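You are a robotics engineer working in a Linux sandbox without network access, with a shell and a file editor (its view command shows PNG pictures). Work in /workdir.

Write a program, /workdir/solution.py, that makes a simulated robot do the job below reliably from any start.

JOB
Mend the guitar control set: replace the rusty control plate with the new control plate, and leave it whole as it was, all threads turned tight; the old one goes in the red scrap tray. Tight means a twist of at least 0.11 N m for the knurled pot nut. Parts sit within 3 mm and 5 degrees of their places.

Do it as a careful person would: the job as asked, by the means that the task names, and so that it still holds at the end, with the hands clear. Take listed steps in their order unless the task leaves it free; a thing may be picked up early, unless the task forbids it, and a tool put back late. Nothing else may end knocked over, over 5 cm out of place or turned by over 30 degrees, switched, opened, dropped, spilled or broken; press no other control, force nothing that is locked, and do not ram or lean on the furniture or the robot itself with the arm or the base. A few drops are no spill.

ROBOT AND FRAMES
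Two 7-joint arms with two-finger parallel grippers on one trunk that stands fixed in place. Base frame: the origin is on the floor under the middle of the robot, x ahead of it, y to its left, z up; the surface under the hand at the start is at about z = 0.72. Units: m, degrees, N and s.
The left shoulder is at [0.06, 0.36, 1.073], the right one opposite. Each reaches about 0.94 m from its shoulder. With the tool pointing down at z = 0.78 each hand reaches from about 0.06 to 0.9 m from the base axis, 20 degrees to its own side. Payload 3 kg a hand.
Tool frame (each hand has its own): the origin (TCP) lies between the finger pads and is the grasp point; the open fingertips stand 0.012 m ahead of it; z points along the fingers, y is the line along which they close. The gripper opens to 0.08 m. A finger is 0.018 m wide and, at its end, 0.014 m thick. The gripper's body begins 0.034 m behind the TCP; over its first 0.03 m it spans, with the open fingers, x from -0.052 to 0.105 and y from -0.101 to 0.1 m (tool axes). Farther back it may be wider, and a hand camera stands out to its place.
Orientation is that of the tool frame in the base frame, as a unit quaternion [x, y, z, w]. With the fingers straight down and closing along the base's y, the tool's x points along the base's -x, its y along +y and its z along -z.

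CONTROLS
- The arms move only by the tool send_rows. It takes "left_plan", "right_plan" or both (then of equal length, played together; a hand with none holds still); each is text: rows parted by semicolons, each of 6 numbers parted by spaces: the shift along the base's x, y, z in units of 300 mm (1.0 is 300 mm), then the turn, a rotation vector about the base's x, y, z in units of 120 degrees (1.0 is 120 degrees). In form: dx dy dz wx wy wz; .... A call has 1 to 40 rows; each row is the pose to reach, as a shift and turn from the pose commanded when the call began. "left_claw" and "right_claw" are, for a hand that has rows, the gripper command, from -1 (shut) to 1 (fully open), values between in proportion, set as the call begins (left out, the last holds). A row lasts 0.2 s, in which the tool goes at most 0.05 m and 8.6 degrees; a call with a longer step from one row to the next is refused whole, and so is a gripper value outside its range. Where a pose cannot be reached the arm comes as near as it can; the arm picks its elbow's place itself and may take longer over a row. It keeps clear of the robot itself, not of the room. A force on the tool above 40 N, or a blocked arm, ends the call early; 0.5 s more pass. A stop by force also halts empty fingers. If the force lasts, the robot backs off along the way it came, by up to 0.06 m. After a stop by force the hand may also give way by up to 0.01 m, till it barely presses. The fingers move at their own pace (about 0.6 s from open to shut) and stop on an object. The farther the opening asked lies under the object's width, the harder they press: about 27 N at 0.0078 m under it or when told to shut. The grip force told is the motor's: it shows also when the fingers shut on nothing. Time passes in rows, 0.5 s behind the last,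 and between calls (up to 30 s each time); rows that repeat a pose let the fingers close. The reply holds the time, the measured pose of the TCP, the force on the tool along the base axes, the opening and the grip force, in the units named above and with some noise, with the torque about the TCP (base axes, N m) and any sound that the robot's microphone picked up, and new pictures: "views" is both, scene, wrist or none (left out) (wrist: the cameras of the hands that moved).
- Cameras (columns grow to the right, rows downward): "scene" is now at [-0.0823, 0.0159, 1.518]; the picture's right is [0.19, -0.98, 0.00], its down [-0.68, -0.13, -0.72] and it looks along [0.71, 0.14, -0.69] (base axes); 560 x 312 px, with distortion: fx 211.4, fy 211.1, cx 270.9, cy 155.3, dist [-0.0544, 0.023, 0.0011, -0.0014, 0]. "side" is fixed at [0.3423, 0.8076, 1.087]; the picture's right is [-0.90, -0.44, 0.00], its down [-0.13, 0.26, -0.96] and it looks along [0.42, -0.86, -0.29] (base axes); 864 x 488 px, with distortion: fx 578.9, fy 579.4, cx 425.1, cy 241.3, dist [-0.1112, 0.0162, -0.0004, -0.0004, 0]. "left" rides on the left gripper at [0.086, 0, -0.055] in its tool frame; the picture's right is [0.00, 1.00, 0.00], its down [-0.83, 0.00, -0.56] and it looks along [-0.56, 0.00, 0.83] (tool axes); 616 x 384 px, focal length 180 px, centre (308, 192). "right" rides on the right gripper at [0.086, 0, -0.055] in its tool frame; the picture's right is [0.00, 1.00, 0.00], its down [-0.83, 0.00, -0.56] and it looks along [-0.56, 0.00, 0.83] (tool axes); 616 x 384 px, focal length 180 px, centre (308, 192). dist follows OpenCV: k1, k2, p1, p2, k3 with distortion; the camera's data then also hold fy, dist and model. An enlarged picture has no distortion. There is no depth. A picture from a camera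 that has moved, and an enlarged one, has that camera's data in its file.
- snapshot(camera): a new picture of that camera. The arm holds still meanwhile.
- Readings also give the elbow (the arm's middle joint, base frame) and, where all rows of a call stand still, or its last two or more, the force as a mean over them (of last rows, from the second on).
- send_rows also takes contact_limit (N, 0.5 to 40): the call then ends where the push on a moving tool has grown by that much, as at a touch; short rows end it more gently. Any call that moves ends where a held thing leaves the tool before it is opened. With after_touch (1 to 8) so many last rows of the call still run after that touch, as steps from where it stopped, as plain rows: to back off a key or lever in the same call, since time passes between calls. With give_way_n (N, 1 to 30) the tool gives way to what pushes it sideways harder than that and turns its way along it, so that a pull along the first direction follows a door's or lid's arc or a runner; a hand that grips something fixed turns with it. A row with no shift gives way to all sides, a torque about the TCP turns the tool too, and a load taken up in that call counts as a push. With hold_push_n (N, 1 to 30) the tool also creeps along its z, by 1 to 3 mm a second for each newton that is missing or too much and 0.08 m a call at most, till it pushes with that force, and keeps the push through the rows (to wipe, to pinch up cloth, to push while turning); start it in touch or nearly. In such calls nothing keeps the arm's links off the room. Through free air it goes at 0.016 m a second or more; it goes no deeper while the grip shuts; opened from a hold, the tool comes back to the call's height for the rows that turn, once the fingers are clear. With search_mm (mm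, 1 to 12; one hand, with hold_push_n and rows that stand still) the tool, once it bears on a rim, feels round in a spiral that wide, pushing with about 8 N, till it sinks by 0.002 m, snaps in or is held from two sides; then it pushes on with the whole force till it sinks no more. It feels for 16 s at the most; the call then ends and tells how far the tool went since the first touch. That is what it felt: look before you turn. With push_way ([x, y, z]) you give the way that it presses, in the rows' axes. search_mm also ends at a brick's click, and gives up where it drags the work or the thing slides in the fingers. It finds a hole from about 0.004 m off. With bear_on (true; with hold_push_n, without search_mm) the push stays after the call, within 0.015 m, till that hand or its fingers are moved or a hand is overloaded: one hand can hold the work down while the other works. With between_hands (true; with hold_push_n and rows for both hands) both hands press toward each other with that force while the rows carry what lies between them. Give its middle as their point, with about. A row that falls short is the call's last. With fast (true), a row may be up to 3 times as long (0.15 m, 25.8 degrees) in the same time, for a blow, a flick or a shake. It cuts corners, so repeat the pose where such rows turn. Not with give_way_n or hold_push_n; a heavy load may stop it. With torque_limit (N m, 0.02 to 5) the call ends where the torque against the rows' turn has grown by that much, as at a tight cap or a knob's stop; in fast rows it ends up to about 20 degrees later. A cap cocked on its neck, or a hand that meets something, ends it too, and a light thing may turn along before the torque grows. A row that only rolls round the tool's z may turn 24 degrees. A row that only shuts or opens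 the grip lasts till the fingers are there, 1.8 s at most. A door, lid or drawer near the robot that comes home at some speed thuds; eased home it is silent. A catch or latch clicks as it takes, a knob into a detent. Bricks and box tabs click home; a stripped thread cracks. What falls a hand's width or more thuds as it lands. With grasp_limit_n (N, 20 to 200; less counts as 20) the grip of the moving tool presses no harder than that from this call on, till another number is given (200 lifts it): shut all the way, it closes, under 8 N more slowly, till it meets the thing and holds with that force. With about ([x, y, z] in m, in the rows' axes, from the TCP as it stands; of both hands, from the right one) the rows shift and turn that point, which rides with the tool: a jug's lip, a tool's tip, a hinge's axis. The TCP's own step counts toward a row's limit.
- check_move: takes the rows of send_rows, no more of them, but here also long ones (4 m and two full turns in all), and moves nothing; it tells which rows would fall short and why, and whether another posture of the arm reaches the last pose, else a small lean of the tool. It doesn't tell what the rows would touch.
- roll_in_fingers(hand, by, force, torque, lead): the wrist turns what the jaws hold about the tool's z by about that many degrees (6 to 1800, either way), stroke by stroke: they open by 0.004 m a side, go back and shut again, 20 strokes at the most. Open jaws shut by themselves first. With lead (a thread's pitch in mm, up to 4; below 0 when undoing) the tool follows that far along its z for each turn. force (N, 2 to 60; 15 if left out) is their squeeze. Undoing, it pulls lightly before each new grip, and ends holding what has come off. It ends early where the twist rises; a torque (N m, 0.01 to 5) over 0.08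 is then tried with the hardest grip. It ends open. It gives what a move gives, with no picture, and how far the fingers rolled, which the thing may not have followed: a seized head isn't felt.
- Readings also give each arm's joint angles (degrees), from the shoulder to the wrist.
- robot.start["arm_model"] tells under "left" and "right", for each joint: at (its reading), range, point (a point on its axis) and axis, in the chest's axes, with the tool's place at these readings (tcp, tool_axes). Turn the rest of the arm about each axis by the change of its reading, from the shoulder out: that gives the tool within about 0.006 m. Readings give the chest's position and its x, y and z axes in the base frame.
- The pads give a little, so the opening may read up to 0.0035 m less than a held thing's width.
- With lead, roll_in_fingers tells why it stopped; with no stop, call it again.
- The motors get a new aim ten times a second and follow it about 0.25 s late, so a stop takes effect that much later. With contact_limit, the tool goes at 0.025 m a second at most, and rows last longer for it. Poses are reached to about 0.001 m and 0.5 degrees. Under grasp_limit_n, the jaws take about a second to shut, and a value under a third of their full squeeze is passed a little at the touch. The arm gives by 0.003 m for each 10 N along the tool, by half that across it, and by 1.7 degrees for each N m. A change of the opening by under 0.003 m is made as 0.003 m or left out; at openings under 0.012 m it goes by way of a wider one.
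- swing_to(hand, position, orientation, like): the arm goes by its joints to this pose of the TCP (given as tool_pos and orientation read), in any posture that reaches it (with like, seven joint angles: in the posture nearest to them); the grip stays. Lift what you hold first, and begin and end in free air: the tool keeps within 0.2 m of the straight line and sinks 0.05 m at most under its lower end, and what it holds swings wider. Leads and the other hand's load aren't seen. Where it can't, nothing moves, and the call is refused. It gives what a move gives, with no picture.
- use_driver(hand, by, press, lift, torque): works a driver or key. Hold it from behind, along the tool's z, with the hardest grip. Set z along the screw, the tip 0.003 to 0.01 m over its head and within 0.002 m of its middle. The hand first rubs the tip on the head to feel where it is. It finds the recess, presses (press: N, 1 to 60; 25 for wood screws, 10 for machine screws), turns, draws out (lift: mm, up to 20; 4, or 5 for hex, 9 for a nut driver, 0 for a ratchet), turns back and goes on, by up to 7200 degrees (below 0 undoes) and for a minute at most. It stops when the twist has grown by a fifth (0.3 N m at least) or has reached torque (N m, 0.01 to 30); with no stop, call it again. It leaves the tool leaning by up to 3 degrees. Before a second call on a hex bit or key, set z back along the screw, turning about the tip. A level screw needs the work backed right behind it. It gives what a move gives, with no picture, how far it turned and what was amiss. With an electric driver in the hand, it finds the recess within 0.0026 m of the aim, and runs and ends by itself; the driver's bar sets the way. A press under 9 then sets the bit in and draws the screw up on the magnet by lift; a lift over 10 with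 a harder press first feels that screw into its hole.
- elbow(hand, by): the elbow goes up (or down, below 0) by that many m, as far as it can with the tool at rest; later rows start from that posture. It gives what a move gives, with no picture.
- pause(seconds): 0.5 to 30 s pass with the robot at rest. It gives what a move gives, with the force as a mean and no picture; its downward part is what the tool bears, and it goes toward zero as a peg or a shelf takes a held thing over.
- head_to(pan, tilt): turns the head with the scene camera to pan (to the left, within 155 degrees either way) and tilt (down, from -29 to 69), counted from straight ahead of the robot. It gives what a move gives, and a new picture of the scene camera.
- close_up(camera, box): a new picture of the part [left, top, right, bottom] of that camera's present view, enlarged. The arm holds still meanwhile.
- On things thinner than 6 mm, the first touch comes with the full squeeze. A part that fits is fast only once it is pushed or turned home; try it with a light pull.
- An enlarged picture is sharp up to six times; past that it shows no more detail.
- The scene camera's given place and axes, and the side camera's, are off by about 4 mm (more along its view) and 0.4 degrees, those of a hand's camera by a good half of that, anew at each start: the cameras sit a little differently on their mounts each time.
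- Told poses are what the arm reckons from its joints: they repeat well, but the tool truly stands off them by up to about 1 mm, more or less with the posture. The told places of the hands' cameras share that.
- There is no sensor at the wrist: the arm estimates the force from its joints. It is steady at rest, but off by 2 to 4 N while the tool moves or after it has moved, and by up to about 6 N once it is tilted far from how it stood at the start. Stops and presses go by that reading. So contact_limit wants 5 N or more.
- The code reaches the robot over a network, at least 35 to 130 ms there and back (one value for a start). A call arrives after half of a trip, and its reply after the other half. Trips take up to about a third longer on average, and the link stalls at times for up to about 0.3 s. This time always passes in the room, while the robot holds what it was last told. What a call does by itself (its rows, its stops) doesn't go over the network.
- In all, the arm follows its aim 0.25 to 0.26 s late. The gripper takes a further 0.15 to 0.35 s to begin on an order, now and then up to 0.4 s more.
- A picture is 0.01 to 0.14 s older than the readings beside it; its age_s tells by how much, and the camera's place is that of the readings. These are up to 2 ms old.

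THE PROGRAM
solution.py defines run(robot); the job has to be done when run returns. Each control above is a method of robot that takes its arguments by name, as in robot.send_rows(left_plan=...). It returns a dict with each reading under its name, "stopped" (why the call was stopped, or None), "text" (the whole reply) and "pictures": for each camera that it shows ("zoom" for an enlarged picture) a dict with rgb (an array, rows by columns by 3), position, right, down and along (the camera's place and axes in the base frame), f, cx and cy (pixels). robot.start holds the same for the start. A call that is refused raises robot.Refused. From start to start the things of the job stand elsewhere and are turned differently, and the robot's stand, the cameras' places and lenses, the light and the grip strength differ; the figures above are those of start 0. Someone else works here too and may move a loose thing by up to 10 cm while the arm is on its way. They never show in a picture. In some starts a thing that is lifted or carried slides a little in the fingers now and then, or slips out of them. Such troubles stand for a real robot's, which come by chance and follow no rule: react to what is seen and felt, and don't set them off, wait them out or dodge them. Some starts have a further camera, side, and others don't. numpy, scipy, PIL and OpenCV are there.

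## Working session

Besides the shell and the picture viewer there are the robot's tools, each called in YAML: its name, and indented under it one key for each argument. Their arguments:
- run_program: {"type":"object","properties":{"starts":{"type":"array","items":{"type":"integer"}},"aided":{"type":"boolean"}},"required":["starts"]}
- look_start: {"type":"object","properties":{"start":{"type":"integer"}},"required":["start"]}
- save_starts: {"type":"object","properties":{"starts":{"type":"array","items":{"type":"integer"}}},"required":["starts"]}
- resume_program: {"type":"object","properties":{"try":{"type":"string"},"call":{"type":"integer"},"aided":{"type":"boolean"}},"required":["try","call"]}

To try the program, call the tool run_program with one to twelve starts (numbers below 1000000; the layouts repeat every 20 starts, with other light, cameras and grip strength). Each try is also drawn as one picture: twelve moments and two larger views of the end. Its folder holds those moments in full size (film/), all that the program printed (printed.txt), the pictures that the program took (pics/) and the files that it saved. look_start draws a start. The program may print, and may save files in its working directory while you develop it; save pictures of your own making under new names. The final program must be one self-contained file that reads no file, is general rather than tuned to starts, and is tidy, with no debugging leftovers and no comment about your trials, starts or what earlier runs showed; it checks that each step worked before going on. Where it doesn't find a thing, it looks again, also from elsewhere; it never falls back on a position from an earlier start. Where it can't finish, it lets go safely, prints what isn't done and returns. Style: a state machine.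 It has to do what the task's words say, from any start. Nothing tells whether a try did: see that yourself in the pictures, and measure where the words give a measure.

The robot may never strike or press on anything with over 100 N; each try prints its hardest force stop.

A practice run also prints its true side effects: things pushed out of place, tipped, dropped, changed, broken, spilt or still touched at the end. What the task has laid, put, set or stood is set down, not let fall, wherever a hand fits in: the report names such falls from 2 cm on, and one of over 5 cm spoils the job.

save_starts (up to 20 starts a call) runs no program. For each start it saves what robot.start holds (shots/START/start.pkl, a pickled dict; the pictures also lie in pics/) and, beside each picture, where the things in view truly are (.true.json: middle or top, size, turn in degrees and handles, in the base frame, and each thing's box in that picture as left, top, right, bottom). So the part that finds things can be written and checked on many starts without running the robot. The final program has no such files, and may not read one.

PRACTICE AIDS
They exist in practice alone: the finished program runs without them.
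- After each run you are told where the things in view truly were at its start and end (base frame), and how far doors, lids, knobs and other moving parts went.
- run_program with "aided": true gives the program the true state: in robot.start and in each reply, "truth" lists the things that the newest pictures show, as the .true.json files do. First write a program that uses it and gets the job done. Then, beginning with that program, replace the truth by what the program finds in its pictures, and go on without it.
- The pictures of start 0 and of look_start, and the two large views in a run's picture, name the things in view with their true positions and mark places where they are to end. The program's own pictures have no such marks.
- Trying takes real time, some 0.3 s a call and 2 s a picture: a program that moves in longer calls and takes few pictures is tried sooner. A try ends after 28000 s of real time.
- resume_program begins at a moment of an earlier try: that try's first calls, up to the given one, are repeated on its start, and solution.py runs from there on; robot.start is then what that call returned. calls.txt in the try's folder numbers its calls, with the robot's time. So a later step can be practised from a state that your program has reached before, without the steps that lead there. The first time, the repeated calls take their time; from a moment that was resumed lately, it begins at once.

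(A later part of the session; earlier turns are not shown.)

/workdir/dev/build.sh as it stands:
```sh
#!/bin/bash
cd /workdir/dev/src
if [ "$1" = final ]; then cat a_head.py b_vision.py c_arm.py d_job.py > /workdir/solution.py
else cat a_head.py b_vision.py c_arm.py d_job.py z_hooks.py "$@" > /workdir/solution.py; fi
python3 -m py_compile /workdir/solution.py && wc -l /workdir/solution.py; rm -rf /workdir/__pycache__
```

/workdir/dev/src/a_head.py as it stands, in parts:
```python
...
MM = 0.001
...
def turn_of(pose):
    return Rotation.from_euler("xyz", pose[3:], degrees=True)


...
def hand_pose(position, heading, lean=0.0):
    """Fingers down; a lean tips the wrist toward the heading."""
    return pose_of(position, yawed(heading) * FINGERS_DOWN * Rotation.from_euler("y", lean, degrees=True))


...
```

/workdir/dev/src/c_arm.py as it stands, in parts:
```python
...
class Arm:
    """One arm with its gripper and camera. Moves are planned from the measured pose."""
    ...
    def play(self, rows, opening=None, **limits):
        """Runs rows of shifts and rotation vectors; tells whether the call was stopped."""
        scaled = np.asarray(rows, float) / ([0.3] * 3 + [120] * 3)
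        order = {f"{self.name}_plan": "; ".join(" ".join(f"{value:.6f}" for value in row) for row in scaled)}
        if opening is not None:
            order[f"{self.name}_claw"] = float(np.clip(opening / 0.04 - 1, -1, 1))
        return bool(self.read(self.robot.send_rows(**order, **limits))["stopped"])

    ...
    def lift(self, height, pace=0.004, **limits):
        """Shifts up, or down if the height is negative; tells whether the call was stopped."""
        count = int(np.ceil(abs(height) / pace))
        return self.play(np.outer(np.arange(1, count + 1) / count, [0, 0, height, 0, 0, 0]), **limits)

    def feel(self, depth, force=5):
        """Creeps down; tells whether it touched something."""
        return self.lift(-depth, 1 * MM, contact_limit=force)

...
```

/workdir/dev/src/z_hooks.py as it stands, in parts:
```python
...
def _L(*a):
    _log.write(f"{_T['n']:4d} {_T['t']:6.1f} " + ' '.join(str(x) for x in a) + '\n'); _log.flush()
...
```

View /tmp/m.png

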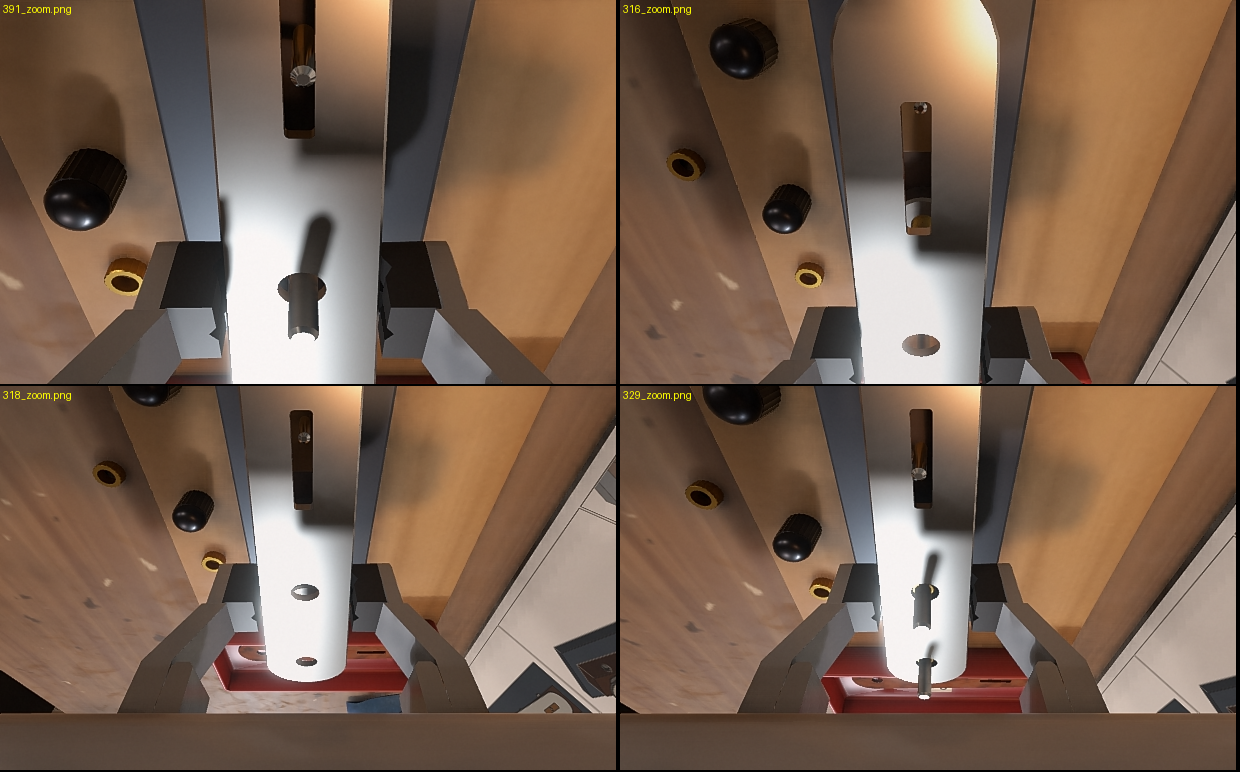

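```bash
cd /workdir/dev/src; cat > x1.py <<'EOF'

def _run(robot):
    A=Arm(robot,'left');base=hand_pose([.5840,-.0358,.7868],-90.3)
    def mv(p):
        d=np.r_[p[:3]-A.pose[:3],(turn_of(p)*turn_of(A.pose).inv()).as_rotvec(degrees=True)]
        A.play([d,d])
    for dx,dy,dh in [(1.5,0,0),(-1.5,0,0),(0,1.8,0),(1.2,-1.5,0),(0,0,1),(0,0,-1),(0,0,0)]:
        A.play([np.zeros(6)],hold_push_n=8,search_mm=3);_L(_T['r']['text'][-420:].replace('\n',' | '))
        A.feel(10*MM,8)
        robot.close_up(camera='left',box=[200,150,416,300])
        A.lift(base[2]-A.pose[2],.002);A.play([np.zeros(6)])
        mv(base+[dx*MM,dy*MM,0,0,0,dh]);A.feel(6*MM)
EOF
../build.sh x1.py
```

```text
990 /workdir/solution.py
```

resume_program:
  try: "015_start2"
  call: 288
  aided: true

```text
start 2: the program ran to its end; ended at 519 s after 49 calls; force stops 0; side effects: cp new is still touched; picture: runs/018_start2/film.png
truly, at the start (base frame, m): new control plate middle [0.545, 0.165, 0.739], turned -90.0 degrees; knurled pot nut middle [0.585, -0.034, 0.775], turned -90.0 degrees; knurled control knob middle [0.585, -0.034, 0.79], turned -90.0 degrees; knurled pot nut middle [0.585, -0.088, 0.775], turned -90.0 degrees; knurled control knob middle [0.585, -0.088, 0.79], turned -90.0 degrees; rusty control plate middle [0.585, -0.03, 0.771], turned -90.0 degrees; scrap tray top [0.595, -0.23, 0.733], turned -90.0 degrees; red scrap tray middle [0.595, -0.23, 0.74], turned -90.0 degrees; harness holder middle [0.585, -0.03, 0.761], turned -90.0 degrees; repair parts board middle [0.595, -0.03, 0.729], turned -90.0 degrees; blue flannel middle [0.73, -0.451, 0.737], its own corners [[0.7, -0.378, 0.721], [0.656, -0.479, 0.722], [0.753, -0.547, 0.727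], [0.804, -0.371, 0.723]], 30% lying open; repair leaflet middle [0.844, -0.12, 0.853], turned -89.0 degrees; red tape gun middle [0.93, 0.396, 0.749], turned -90.0 degrees
truly, at the end (base frame, m): new control plate middle [0.585, -0.037, 0.78], turned -90.0 degrees; knurled pot nut middle [0.465, -0.033, 0.723], turned 67.0 degrees; knurled control knob middle [0.518, 0.023, 0.739], turned -90.0 degrees; knurled pot nut middle [0.517, -0.102, 0.732], turned 67.0 degrees; knurled control knob middle [0.517, -0.051, 0.739], turned -90.0 degrees; rusty control plate middle [0.595, -0.23, 0.734], turned -180.0 degrees; scrap tray top [0.595, -0.23, 0.733], turned -90.0 degrees; harness holder middle [0.585, -0.036, 0.761], turned -91.0 degrees; repair parts board middle [0.595, -0.03, 0.729], turned -90.0 degrees; red scrap tray middle [0.595, -0.23, 0.74], turned -90.0 degrees; repair leaflet middle [0.844, -0.12, 0.853], turned -89.0 degrees; blue flannel middle [0.73, -0.451, 0.737], its own corners [[0.7, -0.378, 0.721], [0.656, -0.479, 0.722], [0.753, -0.547, 0.727], [0.804, -0.371, 0.723]], 30% lying open
calls 49 t 518.6 cpu 0
```

```bash
cd /workdir; grep -v "TRUE [krb]\|chest" runs/018_start2/log.txt | cut -c1-370 | sed 's/stopped in row \([0-9]*\) .*/STOP \1/'
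```

```text
   1  401.4     l 1 [0. 0. 0. 0. 0. 0.]  {'hold_push_n': 8, 'search_mm': 3} -> [585.3 -35.8 775.6] h=-90.7 tl=0.8 w=32.6 g=26.2 F=[-0.4, -1.8, 1.8] Mz=-0.01 ['the left tool went since the first touch: [-0.0001, -0.0001, -0.0081]', 'STOP 1
   2  403.0     l 10 [  0.   0. -10.   0.   0.   0.]  {'contact_limit': 8} -> [585.3 -35.8 775.6] h=-90.7 tl=0.8 w=32.6 g=26.1 F=[0.1, -1.7, 0.8] Mz=-0.02 ["STOP 5
   3  403.0       TRUE new control plate [0.585, -0.031, 0.771] -90.0 0
   3  403.0       TRUE harness holder [0.584, -0.031, 0.761] -90.0 0
   4  404.9     l 6 [ 0.   0.  11.2  0.   0.   0. ]   -> [585.1 -35.6 786.7] h=-90.7 tl=0.8 w=32.6 g=25.8 F=[0.6, -1.2, -0.6] Mz=-0.11 
   5  405.7     l 1 [0. 0. 0. 0. 0. 0.]   -> [585.  -35.6 786.6] h=-90.7 tl=0.9 w=32.6 g=25.6 F=[0.6, -1.2, -0.9] Mz=-0.1 
   6  406.6     l 2 [ 0.5 -0.2  0.2 -0.6 -0.7  0.3]   -> [585.9 -35.7 786.9] h=-90.2 tl=0.3 w=32.6 g=26.1 F=[-1.0, -2.4, -0.5] Mz=-0.02 
   7  408.4     l 6 [ 0.  0. -6.  0.  0.  0.]  {'contact_limit': 5} -> [585.3 -36.2 784.3] h=-90.2 tl=0.3 w=32.6 g=26.3 F=[-1.7, -2.1, 0.8] Mz=-0.01 ["STOP 6
   8  411.1     l 1 [0. 0. 0. 0. 0. 0.]  {'hold_push_n': 8, 'search_mm': 3} -> [585.1 -35.4 775.7] h=-90.5 tl=0.4 w=32.6 g=26.1 F=[-1.8, -1.1, 1.9] Mz=0.08 ['the left tool went since the first touch: [0.0001, 0.0007, -0.0052]', 'STOP 1
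   9  412.5     l 10 [  0.   0. -10.   0.   0.   0.]  {'contact_limit': 8} -> [585.  -35.4 775.7] h=-90.5 tl=0.4 w=32.6 g=25.9 F=[-1.2, -1.2, 1.2] Mz=0.09 ["STOP 5
  11  414.3     l 6 [ 0.   0.  11.1  0.   0.   0. ]   -> [584.6 -35.5 786.7] h=-90.5 tl=0.4 w=32.6 g=25.8 F=[-2.7, -0.7, -1.3] Mz=-0.03 
  12  415.1     l 1 [0. 0. 0. 0. 0. 0.]   -> [584.7 -35.6 786.7] h=-90.5 tl=0.4 w=32.6 g=25.7 F=[-2.7, -0.7, -1.2] Mz=-0.01 
  13  416.0     l 2 [-2.2 -0.2  0.1  0.2 -0.3  0.2]   -> [583.5 -35.4 787.2] h=-90.6 tl=0.4 w=32.6 g=25.3 F=[0.1, -1.4, -1.3] Mz=-0.09 
  14  417.8     l 6 [ 0.  0. -6.  0.  0.  0.]  {'contact_limit': 5} -> [583.8 -36.1 784.1] h=-90.5 tl=0.4 w=32.6 g=25.8 F=[-1.0, -1.7, 1.4] Mz=0.06 ["STOP 6
  15  435.8     l 1 [0. 0. 0. 0. 0. 0.]  {'hold_push_n': 8, 'search_mm': 3} -> [585.6 -35.5 773. ] h=-90.9 tl=0.0 w=32.2 g=24.7 F=[-0.4, 7.4, 7.8] Mz=-0.13 ['the left tool went since the first touch: [0.0018, 0.0002, -0.0026]']
  16  437.4     l 10 [  0.   0. -10.   0.   0.   0.]  {'contact_limit': 8} -> [585.3 -35.6 773. ] h=-91.0 tl=0.0 w=32.2 g=24.2 F=[-1.2, -0.8, 2.5] Mz=-0.1 ["STOP 5
  17  437.4       TRUE new control plate [0.585, -0.035, 0.771] -91.0 0
  17  437.4       TRUE harness holder [0.585, -0.035, 0.761] -91.0 0
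  18  439.4     l 7 [ 0.   0.  13.8  0.   0.   0. ]   -> [585.6 -35.5 786.5] h=-91.0 tl=0.0 w=32.2 g=24.1 F=[-0.8, -1.6, -0.7] Mz=-0.15 
  19  440.1     l 1 [0. 0. 0. 0. 0. 0.]   -> [585.7 -35.5 786.6] h=-91.0 tl=0.0 w=32.2 g=23.6 F=[-0.8, -1.5, -1.0] Mz=-0.15 
  20  441.1     l 2 [-1.7  1.5  0.2  0.   0.   0.7]   -> [584.8 -34.3 786.4] h=-90.5 tl=0.0 w=32.2 g=24.7 F=[-0.5, -0.5, -0.4] Mz=-0.09 
  21  442.8     l 6 [ 0.  0. -6.  0.  0.  0.]  {'contact_limit': 5} -> [584.8 -34.5 781.1] h=-90.4 tl=0.2 w=31.9 g=24.1 F=[3.2, -1.7, 1.8] Mz=-0.19 
  22  460.4     l 1 [0. 0. 0. 0. 0. 0.]  {'hold_push_n': 8, 'search_mm': 3} -> [581.4 -36.4 773. ] h=-90.8 tl=0.4 w=31.9 g=24.1 F=[6.1, -3.1, 4.6] Mz=0.03 ['the left tool went since the first touch: [-0.0032, -0.002, 0.0]']
  23  461.7     l 10 [  0.   0. -10.   0.   0.   0.]  {'contact_limit': 8} -> [581.4 -36.5 772.9] h=-90.6 tl=0.3 w=31.9 g=24.0 F=[4.3, -2.6, 0.0] Mz=-0.07 ["STOP 4
  24  461.7       TRUE new control plate [0.581, -0.037, 0.771] -91.0 0
  24  461.7       TRUE harness holder [0.582, -0.036, 0.761] -91.0 0
  25  463.7     l 7 [ 0.   0.  13.9  0.   0.   0. ]   -> [579.9 -36.  786.1] h=-90.4 tl=0.3 w=31.9 g=23.9 F=[1.2, -0.5, -1.1] Mz=-0.16 
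  26  464.5     l 1 [0. 0. 0. 0. 0. 0.]   -> [579.9 -36.  786.1] h=-90.3 tl=0.2 w=31.9 g=23.5 F=[1.3, -0.6, -1.5] Mz=-0.16 
  27  465.4     l 2 [ 5.3 -1.3  0.7  0.2 -0.   0. ]   -> [582.1 -38.  786.6] h=-90.2 tl=0.3 w=31.9 g=24.5 F=[-4.1, -0.3, -1.2] Mz=0.09 
  28  467.6     l 6 [ 0.  0. -6.  0.  0.  0.]  {'contact_limit': 5} -> [582.5 -37.8 782.2] h=-90.2 tl=0.3 w=31.9 g=23.8 F=[-3.1, 2.1, 1.1] Mz=0.02 ["STOP 6
  29  472.8     l 1 [0. 0. 0. 0. 0. 0.]  {'hold_push_n': 8, 'search_mm': 3} -> [581.7 -35.3 772.9] h=-91.0 tl=0.5 w=31.9 g=24.3 F=[-0.2, -0.9, 0.8] Mz=0.14 ['the left tool went since the first touch: [-0.0008, 0.0027, -0.0089]', 'STOP 1
  30  474.3     l 10 [  0.   0. -10.   0.   0.   0.]  {'contact_limit': 8} -> [581.7 -35.4 772.9] h=-91.0 tl=0.5 w=31.9 g=24.1 F=[0.2, -1.0, 0.5] Mz=0.16 ["STOP 5
  31  474.3       TRUE new control plate [0.582, -0.036, 0.771] -91.0 0
  31  474.3       TRUE harness holder [0.581, -0.036, 0.761] -91.0 0
  32  476.4     l 7 [ 0.   0.  13.9  0.   0.   0. ]   -> [581.8 -35.3 787.1] h=-91.0 tl=0.5 w=31.9 g=24.1 F=[-0.6, -0.8, -2.6] Mz=-0.05 
  33  477.1     l 1 [0. 0. 0. 0. 0. 0.]   -> [581.6 -35.4 786.8] h=-91.0 tl=0.5 w=31.9 g=24.5 F=[-0.7, -0.8, -2.6] Mz=-0.05 
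  34  478.1     l 2 [ 2.4 -0.4  0.  -0.5  0.2  1.7]   -> [582.9 -35.8 786.1] h=-89.9 tl=0.0 w=31.9 g=24.4 F=[-5.2, -0.6, -1.3] Mz=-0.19 
  35  479.8     l 6 [ 0.  0. -6.  0.  0.  0.]  {'contact_limit': 5} -> [582.6 -36.2 781.9] h=-89.8 tl=0.1 w=31.9 g=23.9 F=[-4.6, -1.5, 1.4] Mz=0.01 
  36  485.9     l 1 [0. 0. 0. 0. 0. 0.]  {'hold_push_n': 8, 'search_mm': 3} -> [581.4 -35.  772.8] h=-89.5 tl=0.4 w=31.9 g=23.7 F=[-0.8, -1.9, 2.4] Mz=-0.03 ['the left tool went since the first touch: [-0.0015, 0.0013, -0.0088]', 'STOP 1
  37  487.6     l 10 [  0.   0. -10.   0.   0.   0.]  {'contact_limit': 8} -> [581.4 -35.  772.8] h=-89.5 tl=0.4 w=31.9 g=23.8 F=[-0.7, -1.6, 2.0] Mz=0.02 ["STOP 6
  38  487.6       TRUE new control plate [0.581, -0.035, 0.771] -90.0 0
  38  487.6       TRUE harness holder [0.582, -0.036, 0.761] -91.0 0
  39  489.8     l 8 [ 0.  0. 14.  0.  0.  0.]   -> [581.4 -34.5 787.1] h=-89.5 tl=0.4 w=31.9 g=24.3 F=[-0.8, -0.9, -0.6] Mz=-0.15 
  40  490.5     l 1 [0. 0. 0. 0. 0. 0.]   -> [581.3 -34.7 787. ] h=-89.5 tl=0.4 w=31.9 g=24.2 F=[-0.8, -0.9, -0.5] Mz=-0.15 
  41  491.5     l 2 [ 2.7 -1.1 -0.2  0.3  0.2 -1.8]   -> [582.1 -36.4 785.9] h=-91.0 tl=0.2 w=31.9 g=24.3 F=[-3.8, -0.1, 1.3] Mz=0.1 
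  42  493.2     l 6 [ 0.  0. -6.  0.  0.  0.]  {'contact_limit': 5} -> [582.8 -36.6 781.5] h=-91.0 tl=0.3 w=31.9 g=24.6 F=[-3.1, -0.3, 3.0] Mz=0.05 
  43  511.2     l 1 [0. 0. 0. 0. 0. 0.]  {'hold_push_n': 8, 'search_mm': 3} -> [587.9 -36.2 772.6] h=-93.2 tl=0.2 w=31.9 g=23.3 F=[-4.4, 3.0, 8.8] Mz=-0.18 ['the left tool went since the first touch: [0.0049, -0.0001, 0.0]']
  44  512.9     l 10 [  0.   0. -10.   0.   0.   0.]  {'contact_limit': 8} -> [587.9 -36.4 772.6] h=-93.3 tl=0.3 w=31.9 g=24.2 F=[-0.6, -0.8, 1.6] Mz=-0.16 ["STOP 5
  45  512.9       TRUE new control plate [0.588, -0.037, 0.771] -93.0 0
  45  512.9       TRUE harness holder [0.587, -0.037, 0.761] -93.0 0
  46  515.1     l 8 [ 0.   0.  14.2  0.   0.   0. ]   -> [587.7 -36.6 786.6] h=-93.7 tl=0.3 w=31.9 g=23.4 F=[-1.5, -0.4, -1.6] Mz=-0.16 
  47  515.9     l 1 [0. 0. 0. 0. 0. 0.]   -> [587.7 -36.6 786.7] h=-93.7 tl=0.3 w=31.9 g=23.7 F=[-1.3, -0.2, -1.4] Mz=-0.18 
  48  516.9     l 2 [-3.7  0.8  0.1  0.2  0.1  3.4]   -> [585.  -35.8 787.5] h=-90.6 tl=0.4 w=31.9 g=24.9 F=[2.5, -2.4, -0.1] Mz=-0.37 
  49  518.6     l 6 [ 0.  0. -6.  0.  0.  0.]  {'contact_limit': 5} -> [584.7 -36.2 781.3] h=-90.6 tl=0.4 w=31.9 g=24.2 F=[1.7, -1.6, 1.7] Mz=-0.24 
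```

```bash
cd /workdir/dev; cat build.sh; wc src/*; cat src/a_head.py src/b_vision.py
```

```text
#!/bin/bash
cd /workdir/dev/src
if [ "$1" = final ]; then cat a_head.py b_vision.py c_arm.py d_job.py > /workdir/solution.py
else cat a_head.py b_vision.py c_arm.py d_job.py z_hooks.py "$@" > /workdir/solution.py; fi
python3 -m py_compile /workdir/solution.py && wc -l /workdir/solution.py; rm -rf /workdir/__pycache__
  153   812  5813 src/a_head.py
  193  1207 10080 src/b_vision.py
  118   660  5938 src/c_arm.py
  431  2055 19498 src/d_job.py
   12    18   608 src/x1.py
   83   556  4706 src/z_hooks.py
  990  5308 46643 total
"""Replace the rusty plate of a guitar control set.

A state machine pulls the two knobs, undoes the two nuts, lays the old plate in the scrap tray, fits the new plate,
tightens the nuts and pushes the knobs home. Things are found by fitting their outlines to the hand cameras' pictures.

Lengths are in metres and angles in degrees. A pose is (x, y, z, roll, pitch, yaw) in the base frame. A hand's heading
is the level direction in which its camera looks; the fingers close across it.
"""
from collections import namedtuple

import cv2
import numpy as np
from scipy.spatial.transform import Rotation, Slerp

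MM = 0.001
UP = np.array([0.0, 0.0, 1.0])
BOARD_Z = 0.729

FINGERS_DOWN = Rotation.from_quat([0, 1, 0, 0])
CAMERA_PLACE = np.array([0.086, 0.0, -0.055])
CAMERA_AXES = np.array([[0, 1, 0], [-0.8268, 0, -0.5625], [-0.5625, 0, 0.8268]])
CAMERA_FOCAL, CAMERA_HALF = 180.0, np.array([308, 192])
FINGERTIP = 12.5 * MM
WRIST_BACK, WRIST_REACH = 0.21, 0.79

POTS = (58 * MM, 4 * MM)
PLATE_SEAT, NUT_SEAT, THREAD_TOP, KNOB_SEAT, SHAFT_TOP = 41 * MM, 43 * MM, 48 * MM, 51 * MM, 64 * MM
STROKE = 270.0
STROKE_LEAD = 0.8 * MM * STROKE / 360
TIGHT_TWIST = 0.14


# ---------------------------------------------------------------- geometry

def wrap(angle, period=360.0):
    return (angle + period / 2) % period - period / 2


def direction(angle):
    return np.array([np.cos(np.radians(angle)), np.sin(np.radians(angle)), 0.0])


def bearing(vector):
    return float(np.degrees(np.arctan2(vector[1], vector[0])))


def apart(a, b):
    """Level distance between two points."""
    return float(np.hypot(a[0] - b[0], a[1] - b[1]))


def yawed(angle):
    return Rotation.from_euler("z", angle, degrees=True)


def turn_of(pose):
    return Rotation.from_euler("xyz", pose[3:], degrees=True)


def pose_of(position, turn):
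    return np.r_[position, turn.as_euler("xyz", degrees=True)]


def level_pose(position, yaw=0.0):
    return np.r_[position[:3], 0.0, 0.0, yaw]


def hand_pose(position, heading, lean=0.0):
    """Fingers down; a lean tips the wrist toward the heading."""
    return pose_of(position, yawed(heading) * FINGERS_DOWN * Rotation.from_euler("y", lean, degrees=True))


def raised(pose, height):
    return pose + [0, 0, height, 0, 0, 0]


def compose(outer, inner):
    return pose_of(point_on(outer, *inner[:3]), turn_of(outer) * turn_of(inner))


def inverse(pose):
    back = turn_of(pose).inv()
    return pose_of(-back.apply(pose[:3]), back)


def point_on(pose, along=0.0, across=0.0, height=0.0):
    return pose[:3] + turn_of(pose).apply([along, across, height])


# ---------------------------------------------------------------- shapes
# A shape is a list of (kind, vertices), nearest the camera first. A "solid" shows its silhouette and hides what
# follows, a "cover" only hides, and a "loop" is a closed edge. The builders take millimetres.

def ring(radius, z, along=0.0, corners=32):
    angles = np.linspace(0, 2 * np.pi, corners, endpoint=False)
    return np.c_[along + radius * np.cos(angles), radius * np.sin(angles), np.full(corners, z)] * MM


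def lathe(*profile):
    return np.vstack([ring(radius, z) for radius, z in profile])


def rectangle(length, width, z, along=0.0):
    return np.array([[along + x * length / 2, y * width / 2, z] for x, y in ((1, 1), (-1, 1), (-1, -1), (1, -1))]) * MM


def block(length, width, bottom, top, bevel=0.0):
    return np.vstack([rectangle(length, width, bottom), rectangle(length, width, top - bevel),
                      rectangle(length - 2 * bevel, width - 2 * bevel, top)])


def hull(points):
    return points[cv2.convexHull(points[:, :2].astype(np.float32), returnPoints=False)[:, 0]]


def shifted(shape, along=0.0, height=0.0):
    return [(kind, vertices + [along, 0, height]) for kind, vertices in shape]


def placed(shape, pose):
    turn = turn_of(pose).as_matrix()
    return [(kind, vertices @ turn.T + pose[:3]) for kind, vertices in shape]


def fingers(opening):
    """What the gripper hides, in the tool frame."""
    half = opening / MM / 2
    sections = ((-0.5, 15, 9.7, 12.5), (-0.5, 15, 9.7, -8), (3, 28, 12, -30), (0, 30, 12, -46))
    covers = [np.array([[x * depth, side * (half + y), z] for inner, outer, depth, z in pair
                        for x in (-1, 1) for y in (inner, outer)]) * MM
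              for side in (-1, 1) for pair in zip(sections, sections[1:])]
    return [("cover", vertices) for vertices in covers + [block(50, 200, -50, -38)]]


PLATE_RIM = hull(np.vstack([ring(19, 2, 62, 48), ring(13, 2, -68, 48)]))
PLATE_CUTS = [ring(5.3, 2, 58), ring(5.3, 2, 4), rectangle(28, 5, 2, -48.1)]
PLATE = [("loop", cut) for cut in PLATE_CUTS] + [("solid", np.vstack([PLATE_RIM, PLATE_RIM - 2 * MM * UP]))]
KNOB = [("solid", lathe((9.7, 0), (9.7, 12), (9.0, 15.4), (7.1, 18.1), (4.9, 19.5), (2.4, 20)))]
NUT = [("loop", ring(5.2, 6)), ("loop", ring(7.8, 6)), ("solid", lathe((7.8, 0), (7.8, 6)))]
SHAFT = [("loop", ring(2.15, 64)), ("solid", lathe((3, 50), (3, 63.2), (2.15, 64)))]
BUSH = [("solid", lathe((4.75, 43), (4.75, 50)))]
STAND = [("cover", block(170, 32, 9, 41)), ("solid", block(190, 80, 0, 10.2, 1.1))]
TRAY = [("loop", rectangle(192, 92, 22)), ("solid", block(200, 100, 0, 22, 1))]

# What a search looks for: level outlines, and weights on log red, green and blue that tell the thing from the bench.
Look = namedtuple("Look", "outlines tint cell yaw_period")
HOLDER_LOOK = Look([rectangle(190, 80, 9), PLATE_RIM + PLATE_SEAT * UP], (-1, 0, 0.3), 2.5 * MM, 360)
TRAY_LOOK = Look([rectangle(199, 99, 22)], (1, -1, 0), 2.5 * MM, 180)
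NEW_LOOK = Look([PLATE_RIM], (-1, 0, 1), 2 * MM, 360)
RUSTY_LOOK = Look([PLATE_RIM], (1, -1.4, 0), 2 * MM, 360)
KNOB_LOOK = Look([ring(11, 10)], (-0.5, 0, 0), 1.5 * MM, 1)
NUT_LOOK = Look([ring(7.8, 5), ring(5.2, 6)], (0, 0, -1), 0.7 * MM, 1)


# ---------------------------------------------------------------- vision

class View:
    """A hand camera's picture with the pose of the hand that took it."""

    def __init__(self, picture, hand, opening, mount):
        self.image = cv2.GaussianBlur(np.asarray(picture["rgb"], np.float32)[..., :3], (0, 0), 0.8)
        self.focal, self.centre = picture["f"], np.array([picture["cx"], picture["cy"]]) - 0.5
        self.hand = hand
        self.set_mount(mount)
        self.open_sight = np.ones(self.image.shape[:2], np.uint8)
        self.block_out(fingers(opening), hand)

    def block_out(self, shape, pose):
        for _, vertices in placed(shape, pose):
            hide(self.open_sight, self.project(vertices))

    def set_mount(self, mount):
        """The mount is the camera's shift and rotation vector from its nominal place, in the tool frame."""
        self.eye = point_on(self.hand, *(CAMERA_PLACE + mount[:3]))
        self.axes = CAMERA_AXES @ (turn_of(self.hand) * Rotation.from_rotvec(mount[3:], degrees=True)).as_matrix().T

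    def project(self, points):
        seen = (points - self.eye) @ self.axes.T
        return self.focal * seen[..., :2] / np.maximum(seen[..., 2:], 1e-3) + self.centre

    def colours(self, pixels):
        pixels = pixels.astype(np.float32)
        return cv2.remap(self.image, pixels[..., 0], pixels[..., 1], cv2.INTER_LINEAR, borderMode=cv2.BORDER_REPLICATE)

    def shows(self, pixels, sight=None):
        sight = self.open_sight if sight is None else sight
        inner = np.clip(pixels, 3, np.array(sight.shape[::-1]) - 4)
        index = inner.round().astype(int)
        return (inner == pixels).all(-1) & (sight[index[..., 1], index[..., 0]] > 0)

    def overhead(self, grid, z):
        """The picture laid on the level plane at z, and where it is valid."""
        pixels = self.project(np.dstack([grid, np.full(grid.shape[:2], z)]))
        valid = cv2.erode(self.shows(pixels).astype(np.uint8), np.ones((3, 3), np.uint8))
        return self.colours(pixels), valid.astype(np.float32)


def hide(sight, pixels):
    outline = cv2.convexHull(np.clip(pixels, -5000, 5000).round().astype(np.int32))
    cv2.fillConvexPoly(sight, outline, 0)
    cv2.polylines(sight, [outline], True, 0, 4)


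def stations(line, spacing):
    """Even steps along a line: their segments, shares of those, and normals."""
    steps = np.diff(line, axis=0)
    lengths = np.linalg.norm(steps, axis=1) + 1e-9
    run = np.r_[0, np.cumsum(lengths)]
    marks = np.arange(min(spacing, run[-1]) / 2, min(run[-1], 2000 * spacing), spacing)
    segment = np.clip(np.searchsorted(run, marks) - 1, 0, len(steps) - 1)
    normals = steps[segment][:, ::-1] * [1, -1] / lengths[segment, None]
    return segment, ((marks - run[segment]) / lengths[segment])[:, None], normals


def visible_edges(view, shape, pose):
    """Points on the edges that the view should show, in the shape's frame, and their normals in the picture."""
    sight, points, normals = view.open_sight.copy(), [], []
    for (kind, own), (_, vertices) in zip(shape, placed(shape, pose)):
        pixels = view.project(vertices)
        order = np.arange(len(own))
        if kind != "loop":
            order = cv2.convexHull(pixels.astype(np.float32), returnPoints=False)[:, 0]
        if kind != "cover":
            order = np.r_[order, order[0]]
            segment, share, across = stations(pixels[order], 4.0)
            spots = own[order[segment]] * (1 - share) + own[order[segment + 1]] * share
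            shown = view.shows(view.project(pose[:3] + turn_of(pose).apply(spots)), sight)
            points.append(spots[shown])
            normals.append(across[shown])
        if kind != "loop":
            hide(sight, pixels)
    return np.vstack(points), np.vstack(normals)


def nearest_edges(view, pixels, normals, reach):
    """How far along each normal the picture has an edge, and how clear that edge is."""
    if not len(pixels):
        return np.zeros(0), np.zeros(0)
    offsets = np.arange(-reach - 1.5, reach + 1.6, 0.5)
    colours = view.colours(pixels[:, None] + normals[:, None] * offsets[None, :, None])
    slope = np.linalg.norm(colours[:, 4:] - colours[:, :-4], axis=2)
    contrast = slope / (np.linalg.norm(colours[:, 2:-2], axis=2) + 60)
    before, here, after, offsets = slope[:, :-2], slope[:, 1:-1], slope[:, 2:], offsets[3:-3]
    merit = np.minimum(contrast[:, 1:-1], 0.25) ** 0.7 * (here >= before) * (here > after)
    best = np.arange(len(pixels)), (merit * np.exp(-(offsets / reach) ** 2)).argmax(1)
    fine = 0.25 * (before - after)[best] / np.minimum((before - 2 * here + after)[best], -1e-6)
    found = merit[best] > 0
    return found * (offsets[best[1]] + fine), found * np.clip(contrast[:, 1:-1][best] / 0.12, 0, 1)


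def fit(views, shape, pose, spread, reaches=(12, 8, 6, 4, 3, 2, 2), mount=None):
    """Moves a pose, within its spread, till the shape's edges lie on the pictures' edges.

    Returns the pose and the share of the edges that the pictures confirm. A mount that is given is fitted too,
    in place.
    """
    first = np.r_[pose, [] if mount is None else mount]
    spread = np.r_[spread, [] if mount is None else [3 * MM] * 3 + [0.4] * 3]
    state, free = first.copy(), np.flatnonzero(spread)

    def pixels_at(values, edges):
        for view in views if mount is not None else ():
            view.set_mount(values[6:])
        turn = turn_of(values[:6]).as_matrix()
        return [view.project(points @ turn.T + values[:3]) for view, (points, _) in zip(views, edges)]

    for reach in reaches:
        edges = [visible_edges(view, shape, state[:6]) for view in views]
        normals = np.vstack([across for _, across in edges])
        if len(normals) < 15:
            return np.array(pose, float), 0.0
        pixels = pixels_at(state, edges)
        misses, clarity = np.hstack([nearest_edges(view, spots, across, reach)
                                     for view, spots, (_, across) in zip(views, pixels, edges)])
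        nudged = [np.vstack(pixels_at(state + nudge, edges)) for nudge in 1e-3 * np.diag(spread)[free]]
        slopes = np.array([((spots - np.vstack(pixels)) * normals).sum(1) / 1e-3 for spots in nudged]).T
        step, strayed = np.zeros(len(free)), (state - first)[free] / spread[free]
        for softness in (reach / 2, reach / 3, reach / 4, reach / 4):
            weights = clarity / (1 + ((misses - slopes @ step) / max(softness, 0.6)) ** 2) ** 2 / 4
            step = np.linalg.solve(slopes.T @ (slopes * weights[:, None]) + np.eye(len(free)),
                                   slopes.T @ (weights * misses) - strayed)
        state[free] += step * spread[free]
        pixels_at(state, edges)
    if mount is not None:
        mount[:] = state[6:]
    return state[:6], float(np.mean(clarity * (abs(misses - slopes @ step) < 1.2)))


def level_grid(centre, radius, cell):
    steps = np.arange(-radius, radius + cell / 2, cell)
    return np.dstack(np.meshgrid(centre[0] + steps, centre[1] + steps))


def level_maps(views, grid, z):
    """The views' mean log colours on a level plane, their edges (strength and doubled direction), and what they show."""
    logs, edges, count = 0.0, 0.0, 0.0
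    for view in views:
        colours, valid = view.overhead(grid, z)
        colours, valid = np.log(colours + 20), valid[..., None]
        down, across = np.gradient(colours, axis=(0, 1))
        xx, yy, xy = (across ** 2).sum(2), (down ** 2).sum(2), (across * down).sum(2)
        edges = edges + np.dstack([xx - yy, 2 * xy]) / (xx + yy + 0.008)[..., None] * valid
        logs, count = logs + colours * valid, count + valid
    share = 1 / np.maximum(count, 1)
    return logs * share, cv2.GaussianBlur(edges * share, (0, 0), 1.0), np.minimum(count[..., 0], 1)


def stencils(outline, yaw, cell):
    """The edges of an outline that is turned by yaw, the area within it and a band round it."""
    size = int(np.linalg.norm(outline[:, :2], axis=1).max() / cell) + 6
    line = yawed(yaw).apply(np.vstack([outline, outline[0]]))[:, :2] / cell + size
    segment, share, normals = stations(line, 0.5)
    column, row = (line[segment] * (1 - share) + line[segment + 1] * share).round().astype(int).T
    edges = np.zeros((2 * size + 1, 2 * size + 1, 2), np.float32)
    np.add.at(edges, (row, column), np.c_[normals[:, 0] ** 2 - normals[:, 1] ** 2, 2 * normals.prod(1)])
    area = cv2.fillConvexPoly(np.zeros(edges.shape[:2], np.float32), line.round().astype(np.int32), 1.0)
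    band = cv2.dilate(area, np.ones((9, 9), np.uint8)) - cv2.dilate(area, np.ones((3, 3), np.uint8))
    return edges / len(segment), area / area.sum(), band / band.sum()


def overlap(field, stencil):
    return cv2.filter2D(field.astype(np.float32), -1, stencil, borderType=cv2.BORDER_CONSTANT)


def candidates(views, look, centre, radius, count=3):
    """The likeliest level poses, at the centre's height, of a thing with that look, each with its merit."""
    grid = level_grid(centre, radius, look.cell)
    maps = [level_maps(views, grid, centre[2] + outline[0, 2]) for outline in look.outlines]
    logs, _, shown = maps[0]
    tint = logs @ look.tint
    tint = (tint - np.median(tint[shown > 0])) * shown if shown.any() else shown
    merit, best_yaw = np.full(shown.shape, -1.0), np.zeros(shown.shape)
    for yaw in range(0, look.yaw_period, 5):
        edges, areas, bands = zip(*(stencils(outline, yaw, look.cell) for outline in look.outlines))
        match = sum(overlap(field[..., k], stencil[..., k])
                    for (_, field, _), stencil in zip(maps, edges) for k in (0, 1)) / len(maps)
        match += 0.4 * np.tanh(overlap(tint, areas[0] - bands[0]) / 0.5)
        best_yaw[match > merit] = wrap(yaw)
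        merit = np.maximum(merit, match)
    found = []
    for _ in range(count):
        index = np.unravel_index(merit.argmax(), merit.shape)
        found.append((level_pose(np.r_[grid[index], centre[2]], best_yaw[index]), float(merit[index])))
        merit[np.linalg.norm(grid - grid[index], axis=2) < 14 * look.cell] = -1.0
    return found
```

```bash
cd /workdir/dev; cat src/c_arm.py
```

```text
# ---------------------------------------------------------------- motion

class Setback(Exception):
    """A step went wrong; another attempt may mend it."""


class Arm:
    """One arm with its gripper and camera. Moves are planned from the measured pose."""

    def __init__(self, robot, name):
        self.robot, self.name = robot, name
        self.side = 1 if name == "left" else -1
        self.shoulder = np.array([0.06, 0.36 * self.side, 1.073])
        self.mount, self.calibrated = np.zeros(6), False
        self.pose, self.opening = None, None
        self.read(robot.start)

    def read(self, reply):
        self.pose = pose_of(reply[f"{self.name}_tool_pos"], Rotation.from_quat(reply[f"{self.name}_orientation"]))
        self.opening = reply[f"{self.name}_width"]
        return reply

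    def neutral(self, position):
        """The heading that puts the last joint in the middle of its range."""
        return bearing(position[:3] - self.shoulder) - 54 * self.side

    def heading(self, pose):
        return self.neutral(pose) + wrap(bearing(turn_of(pose).apply([-1, 0, 0])) - self.neutral(pose))

    def stretch(self, pose):
        return apart(point_on(pose, height=-WRIST_BACK), self.shoulder)

    def reaches(self, pose):
        return self.stretch(pose) < WRIST_REACH and abs(self.heading(pose) - self.neutral(pose)) < 155

    def drawn_in(self, pose):
        """The pose, shifted toward the shoulder as far as is needed to reach it."""
        excess = max(self.stretch(pose) - WRIST_REACH + 0.01, 0)
        return pose + np.r_[excess * direction(bearing(self.shoulder - pose[:3])), 0, 0, 0]

    def play(self, rows, opening=None, **limits):
        """Runs rows of shifts and rotation vectors; tells whether the call was stopped."""
        scaled = np.asarray(rows, float) / ([0.3] * 3 + [120] * 3)
        order = {f"{self.name}_plan": "; ".join(" ".join(f"{value:.6f}" for value in row) for row in scaled)}
        if opening is not None:
            order[f"{self.name}_claw"] = float(np.clip(opening / 0.04 - 1, -1, 1))
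        return bool(self.read(self.robot.send_rows(**order, **limits))["stopped"])

    def set_fingers(self, opening):
        self.play([np.zeros(6)], opening)

    def move(self, goal, pace=0.04, opening=None, **limits):
        """Goes straight to a pose through free air, turning the way that the last joint allows."""
        first, last = self.heading(self.pose), self.heading(goal)
        ends = yawed(-first) * turn_of(self.pose), yawed(-last) * turn_of(goal)
        tilts = Slerp([0, 1], Rotation.from_quat([end.as_quat() for end in ends]))
        angle = abs(last - first) + np.degrees((ends[1] * ends[0].inv()).magnitude())
        shift = goal[:3] - self.pose[:3]
        count = int(np.ceil(max(np.linalg.norm(shift) / pace, angle / 8, 1)))
        shares = np.arange(1, min(count, 21) + 1) / count
        turns = [yawed(first + share * (last - first)) * tilts(share) * turn_of(self.pose).inv() for share in shares]
        rows = [np.r_[share * shift, turn.as_rotvec(degrees=True)] for share, turn in zip(shares, turns)]
        intended = self.pose[:3] + rows[-1][:3]
        if self.play(rows, opening, **limits):
            raise Setback(f"the {self.name} hand was stopped on its way")
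        if np.linalg.norm(self.pose[:3] - intended) > 6 * MM:
            raise Setback(f"the {self.name} hand fell short of its aim")
        if count > len(rows):
            self.move(goal, pace, **limits)

    def settle(self, goal, within=0.3 * MM):
        for _ in range(3):
            if np.linalg.norm(goal[:3] - self.pose[:3]) > within:
                self.move(goal)

    def travel(self, goal, clear_z, pace=0.04, opening=None):
        """Goes to a pose by way of a height that clears the work."""
        if apart(goal, self.pose) > 5 * MM or abs(self.heading(goal) - self.heading(self.pose)) > 5:
            if self.pose[2] < clear_z - 2 * MM:
                self.move(raised(self.pose, clear_z - self.pose[2]), pace)
            self.move(raised(goal, max(clear_z - goal[2], 0)), pace, opening)
        if np.linalg.norm(goal[:3] - self.pose[:3]) > 2 * MM or opening is not None:
            self.move(goal, pace, opening)

    def lift(self, height, pace=0.004, **limits):
        """Shifts up, or down if the height is negative; tells whether the call was stopped."""
        count = int(np.ceil(abs(height) / pace))
        return self.play(np.outer(np.arange(1, count + 1) / count, [0, 0, height, 0, 0, 0]), **limits)

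    def feel(self, depth, force=5):
        """Creeps down; tells whether it touched something."""
        return self.lift(-depth, 1 * MM, contact_limit=force)

    def descend(self, goal):
        """Goes down to a pose below, where nothing should be met."""
        self.settle(raised(goal, self.pose[2] - goal[2]))
        self.move(goal, 5 * MM, contact_limit=9)

    def roll(self, angle, rise=0.0, pace=23.0, **limits):
        """Turns about the upright fingers; tells whether the call was stopped."""
        count = max(int(np.ceil(abs(angle) / pace)), 1)
        return self.play(np.outer(np.arange(1, count + 1) / count, [0, 0, rise, 0, 0, angle]), **limits)

    def look(self, target, zoom):
        """An enlarged picture round a point."""
        seen = CAMERA_AXES @ (compose(inverse(self.pose), level_pose(target))[:3] - CAMERA_PLACE)
        half = CAMERA_HALF / zoom
        middle = np.clip(CAMERA_HALF + CAMERA_FOCAL * seen[:2] / max(seen[2], 0.01), half, 2 * CAMERA_HALF - half)
        box = [int(round(value)) for value in np.r_[middle - half, middle + half]]
        picture = self.robot.close_up(camera=self.name, box=box)["pictures"]["zoom"]
        return View(picture, self.pose, self.opening, self.mount)

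    def withdraw(self):
        if self.pose[2] < 0.88:
            self.lift(0.88 - self.pose[2], 0.02)
        self.move(hand_pose([0.42, 0.45 * self.side, 1.0], 0), opening=0.08)
```

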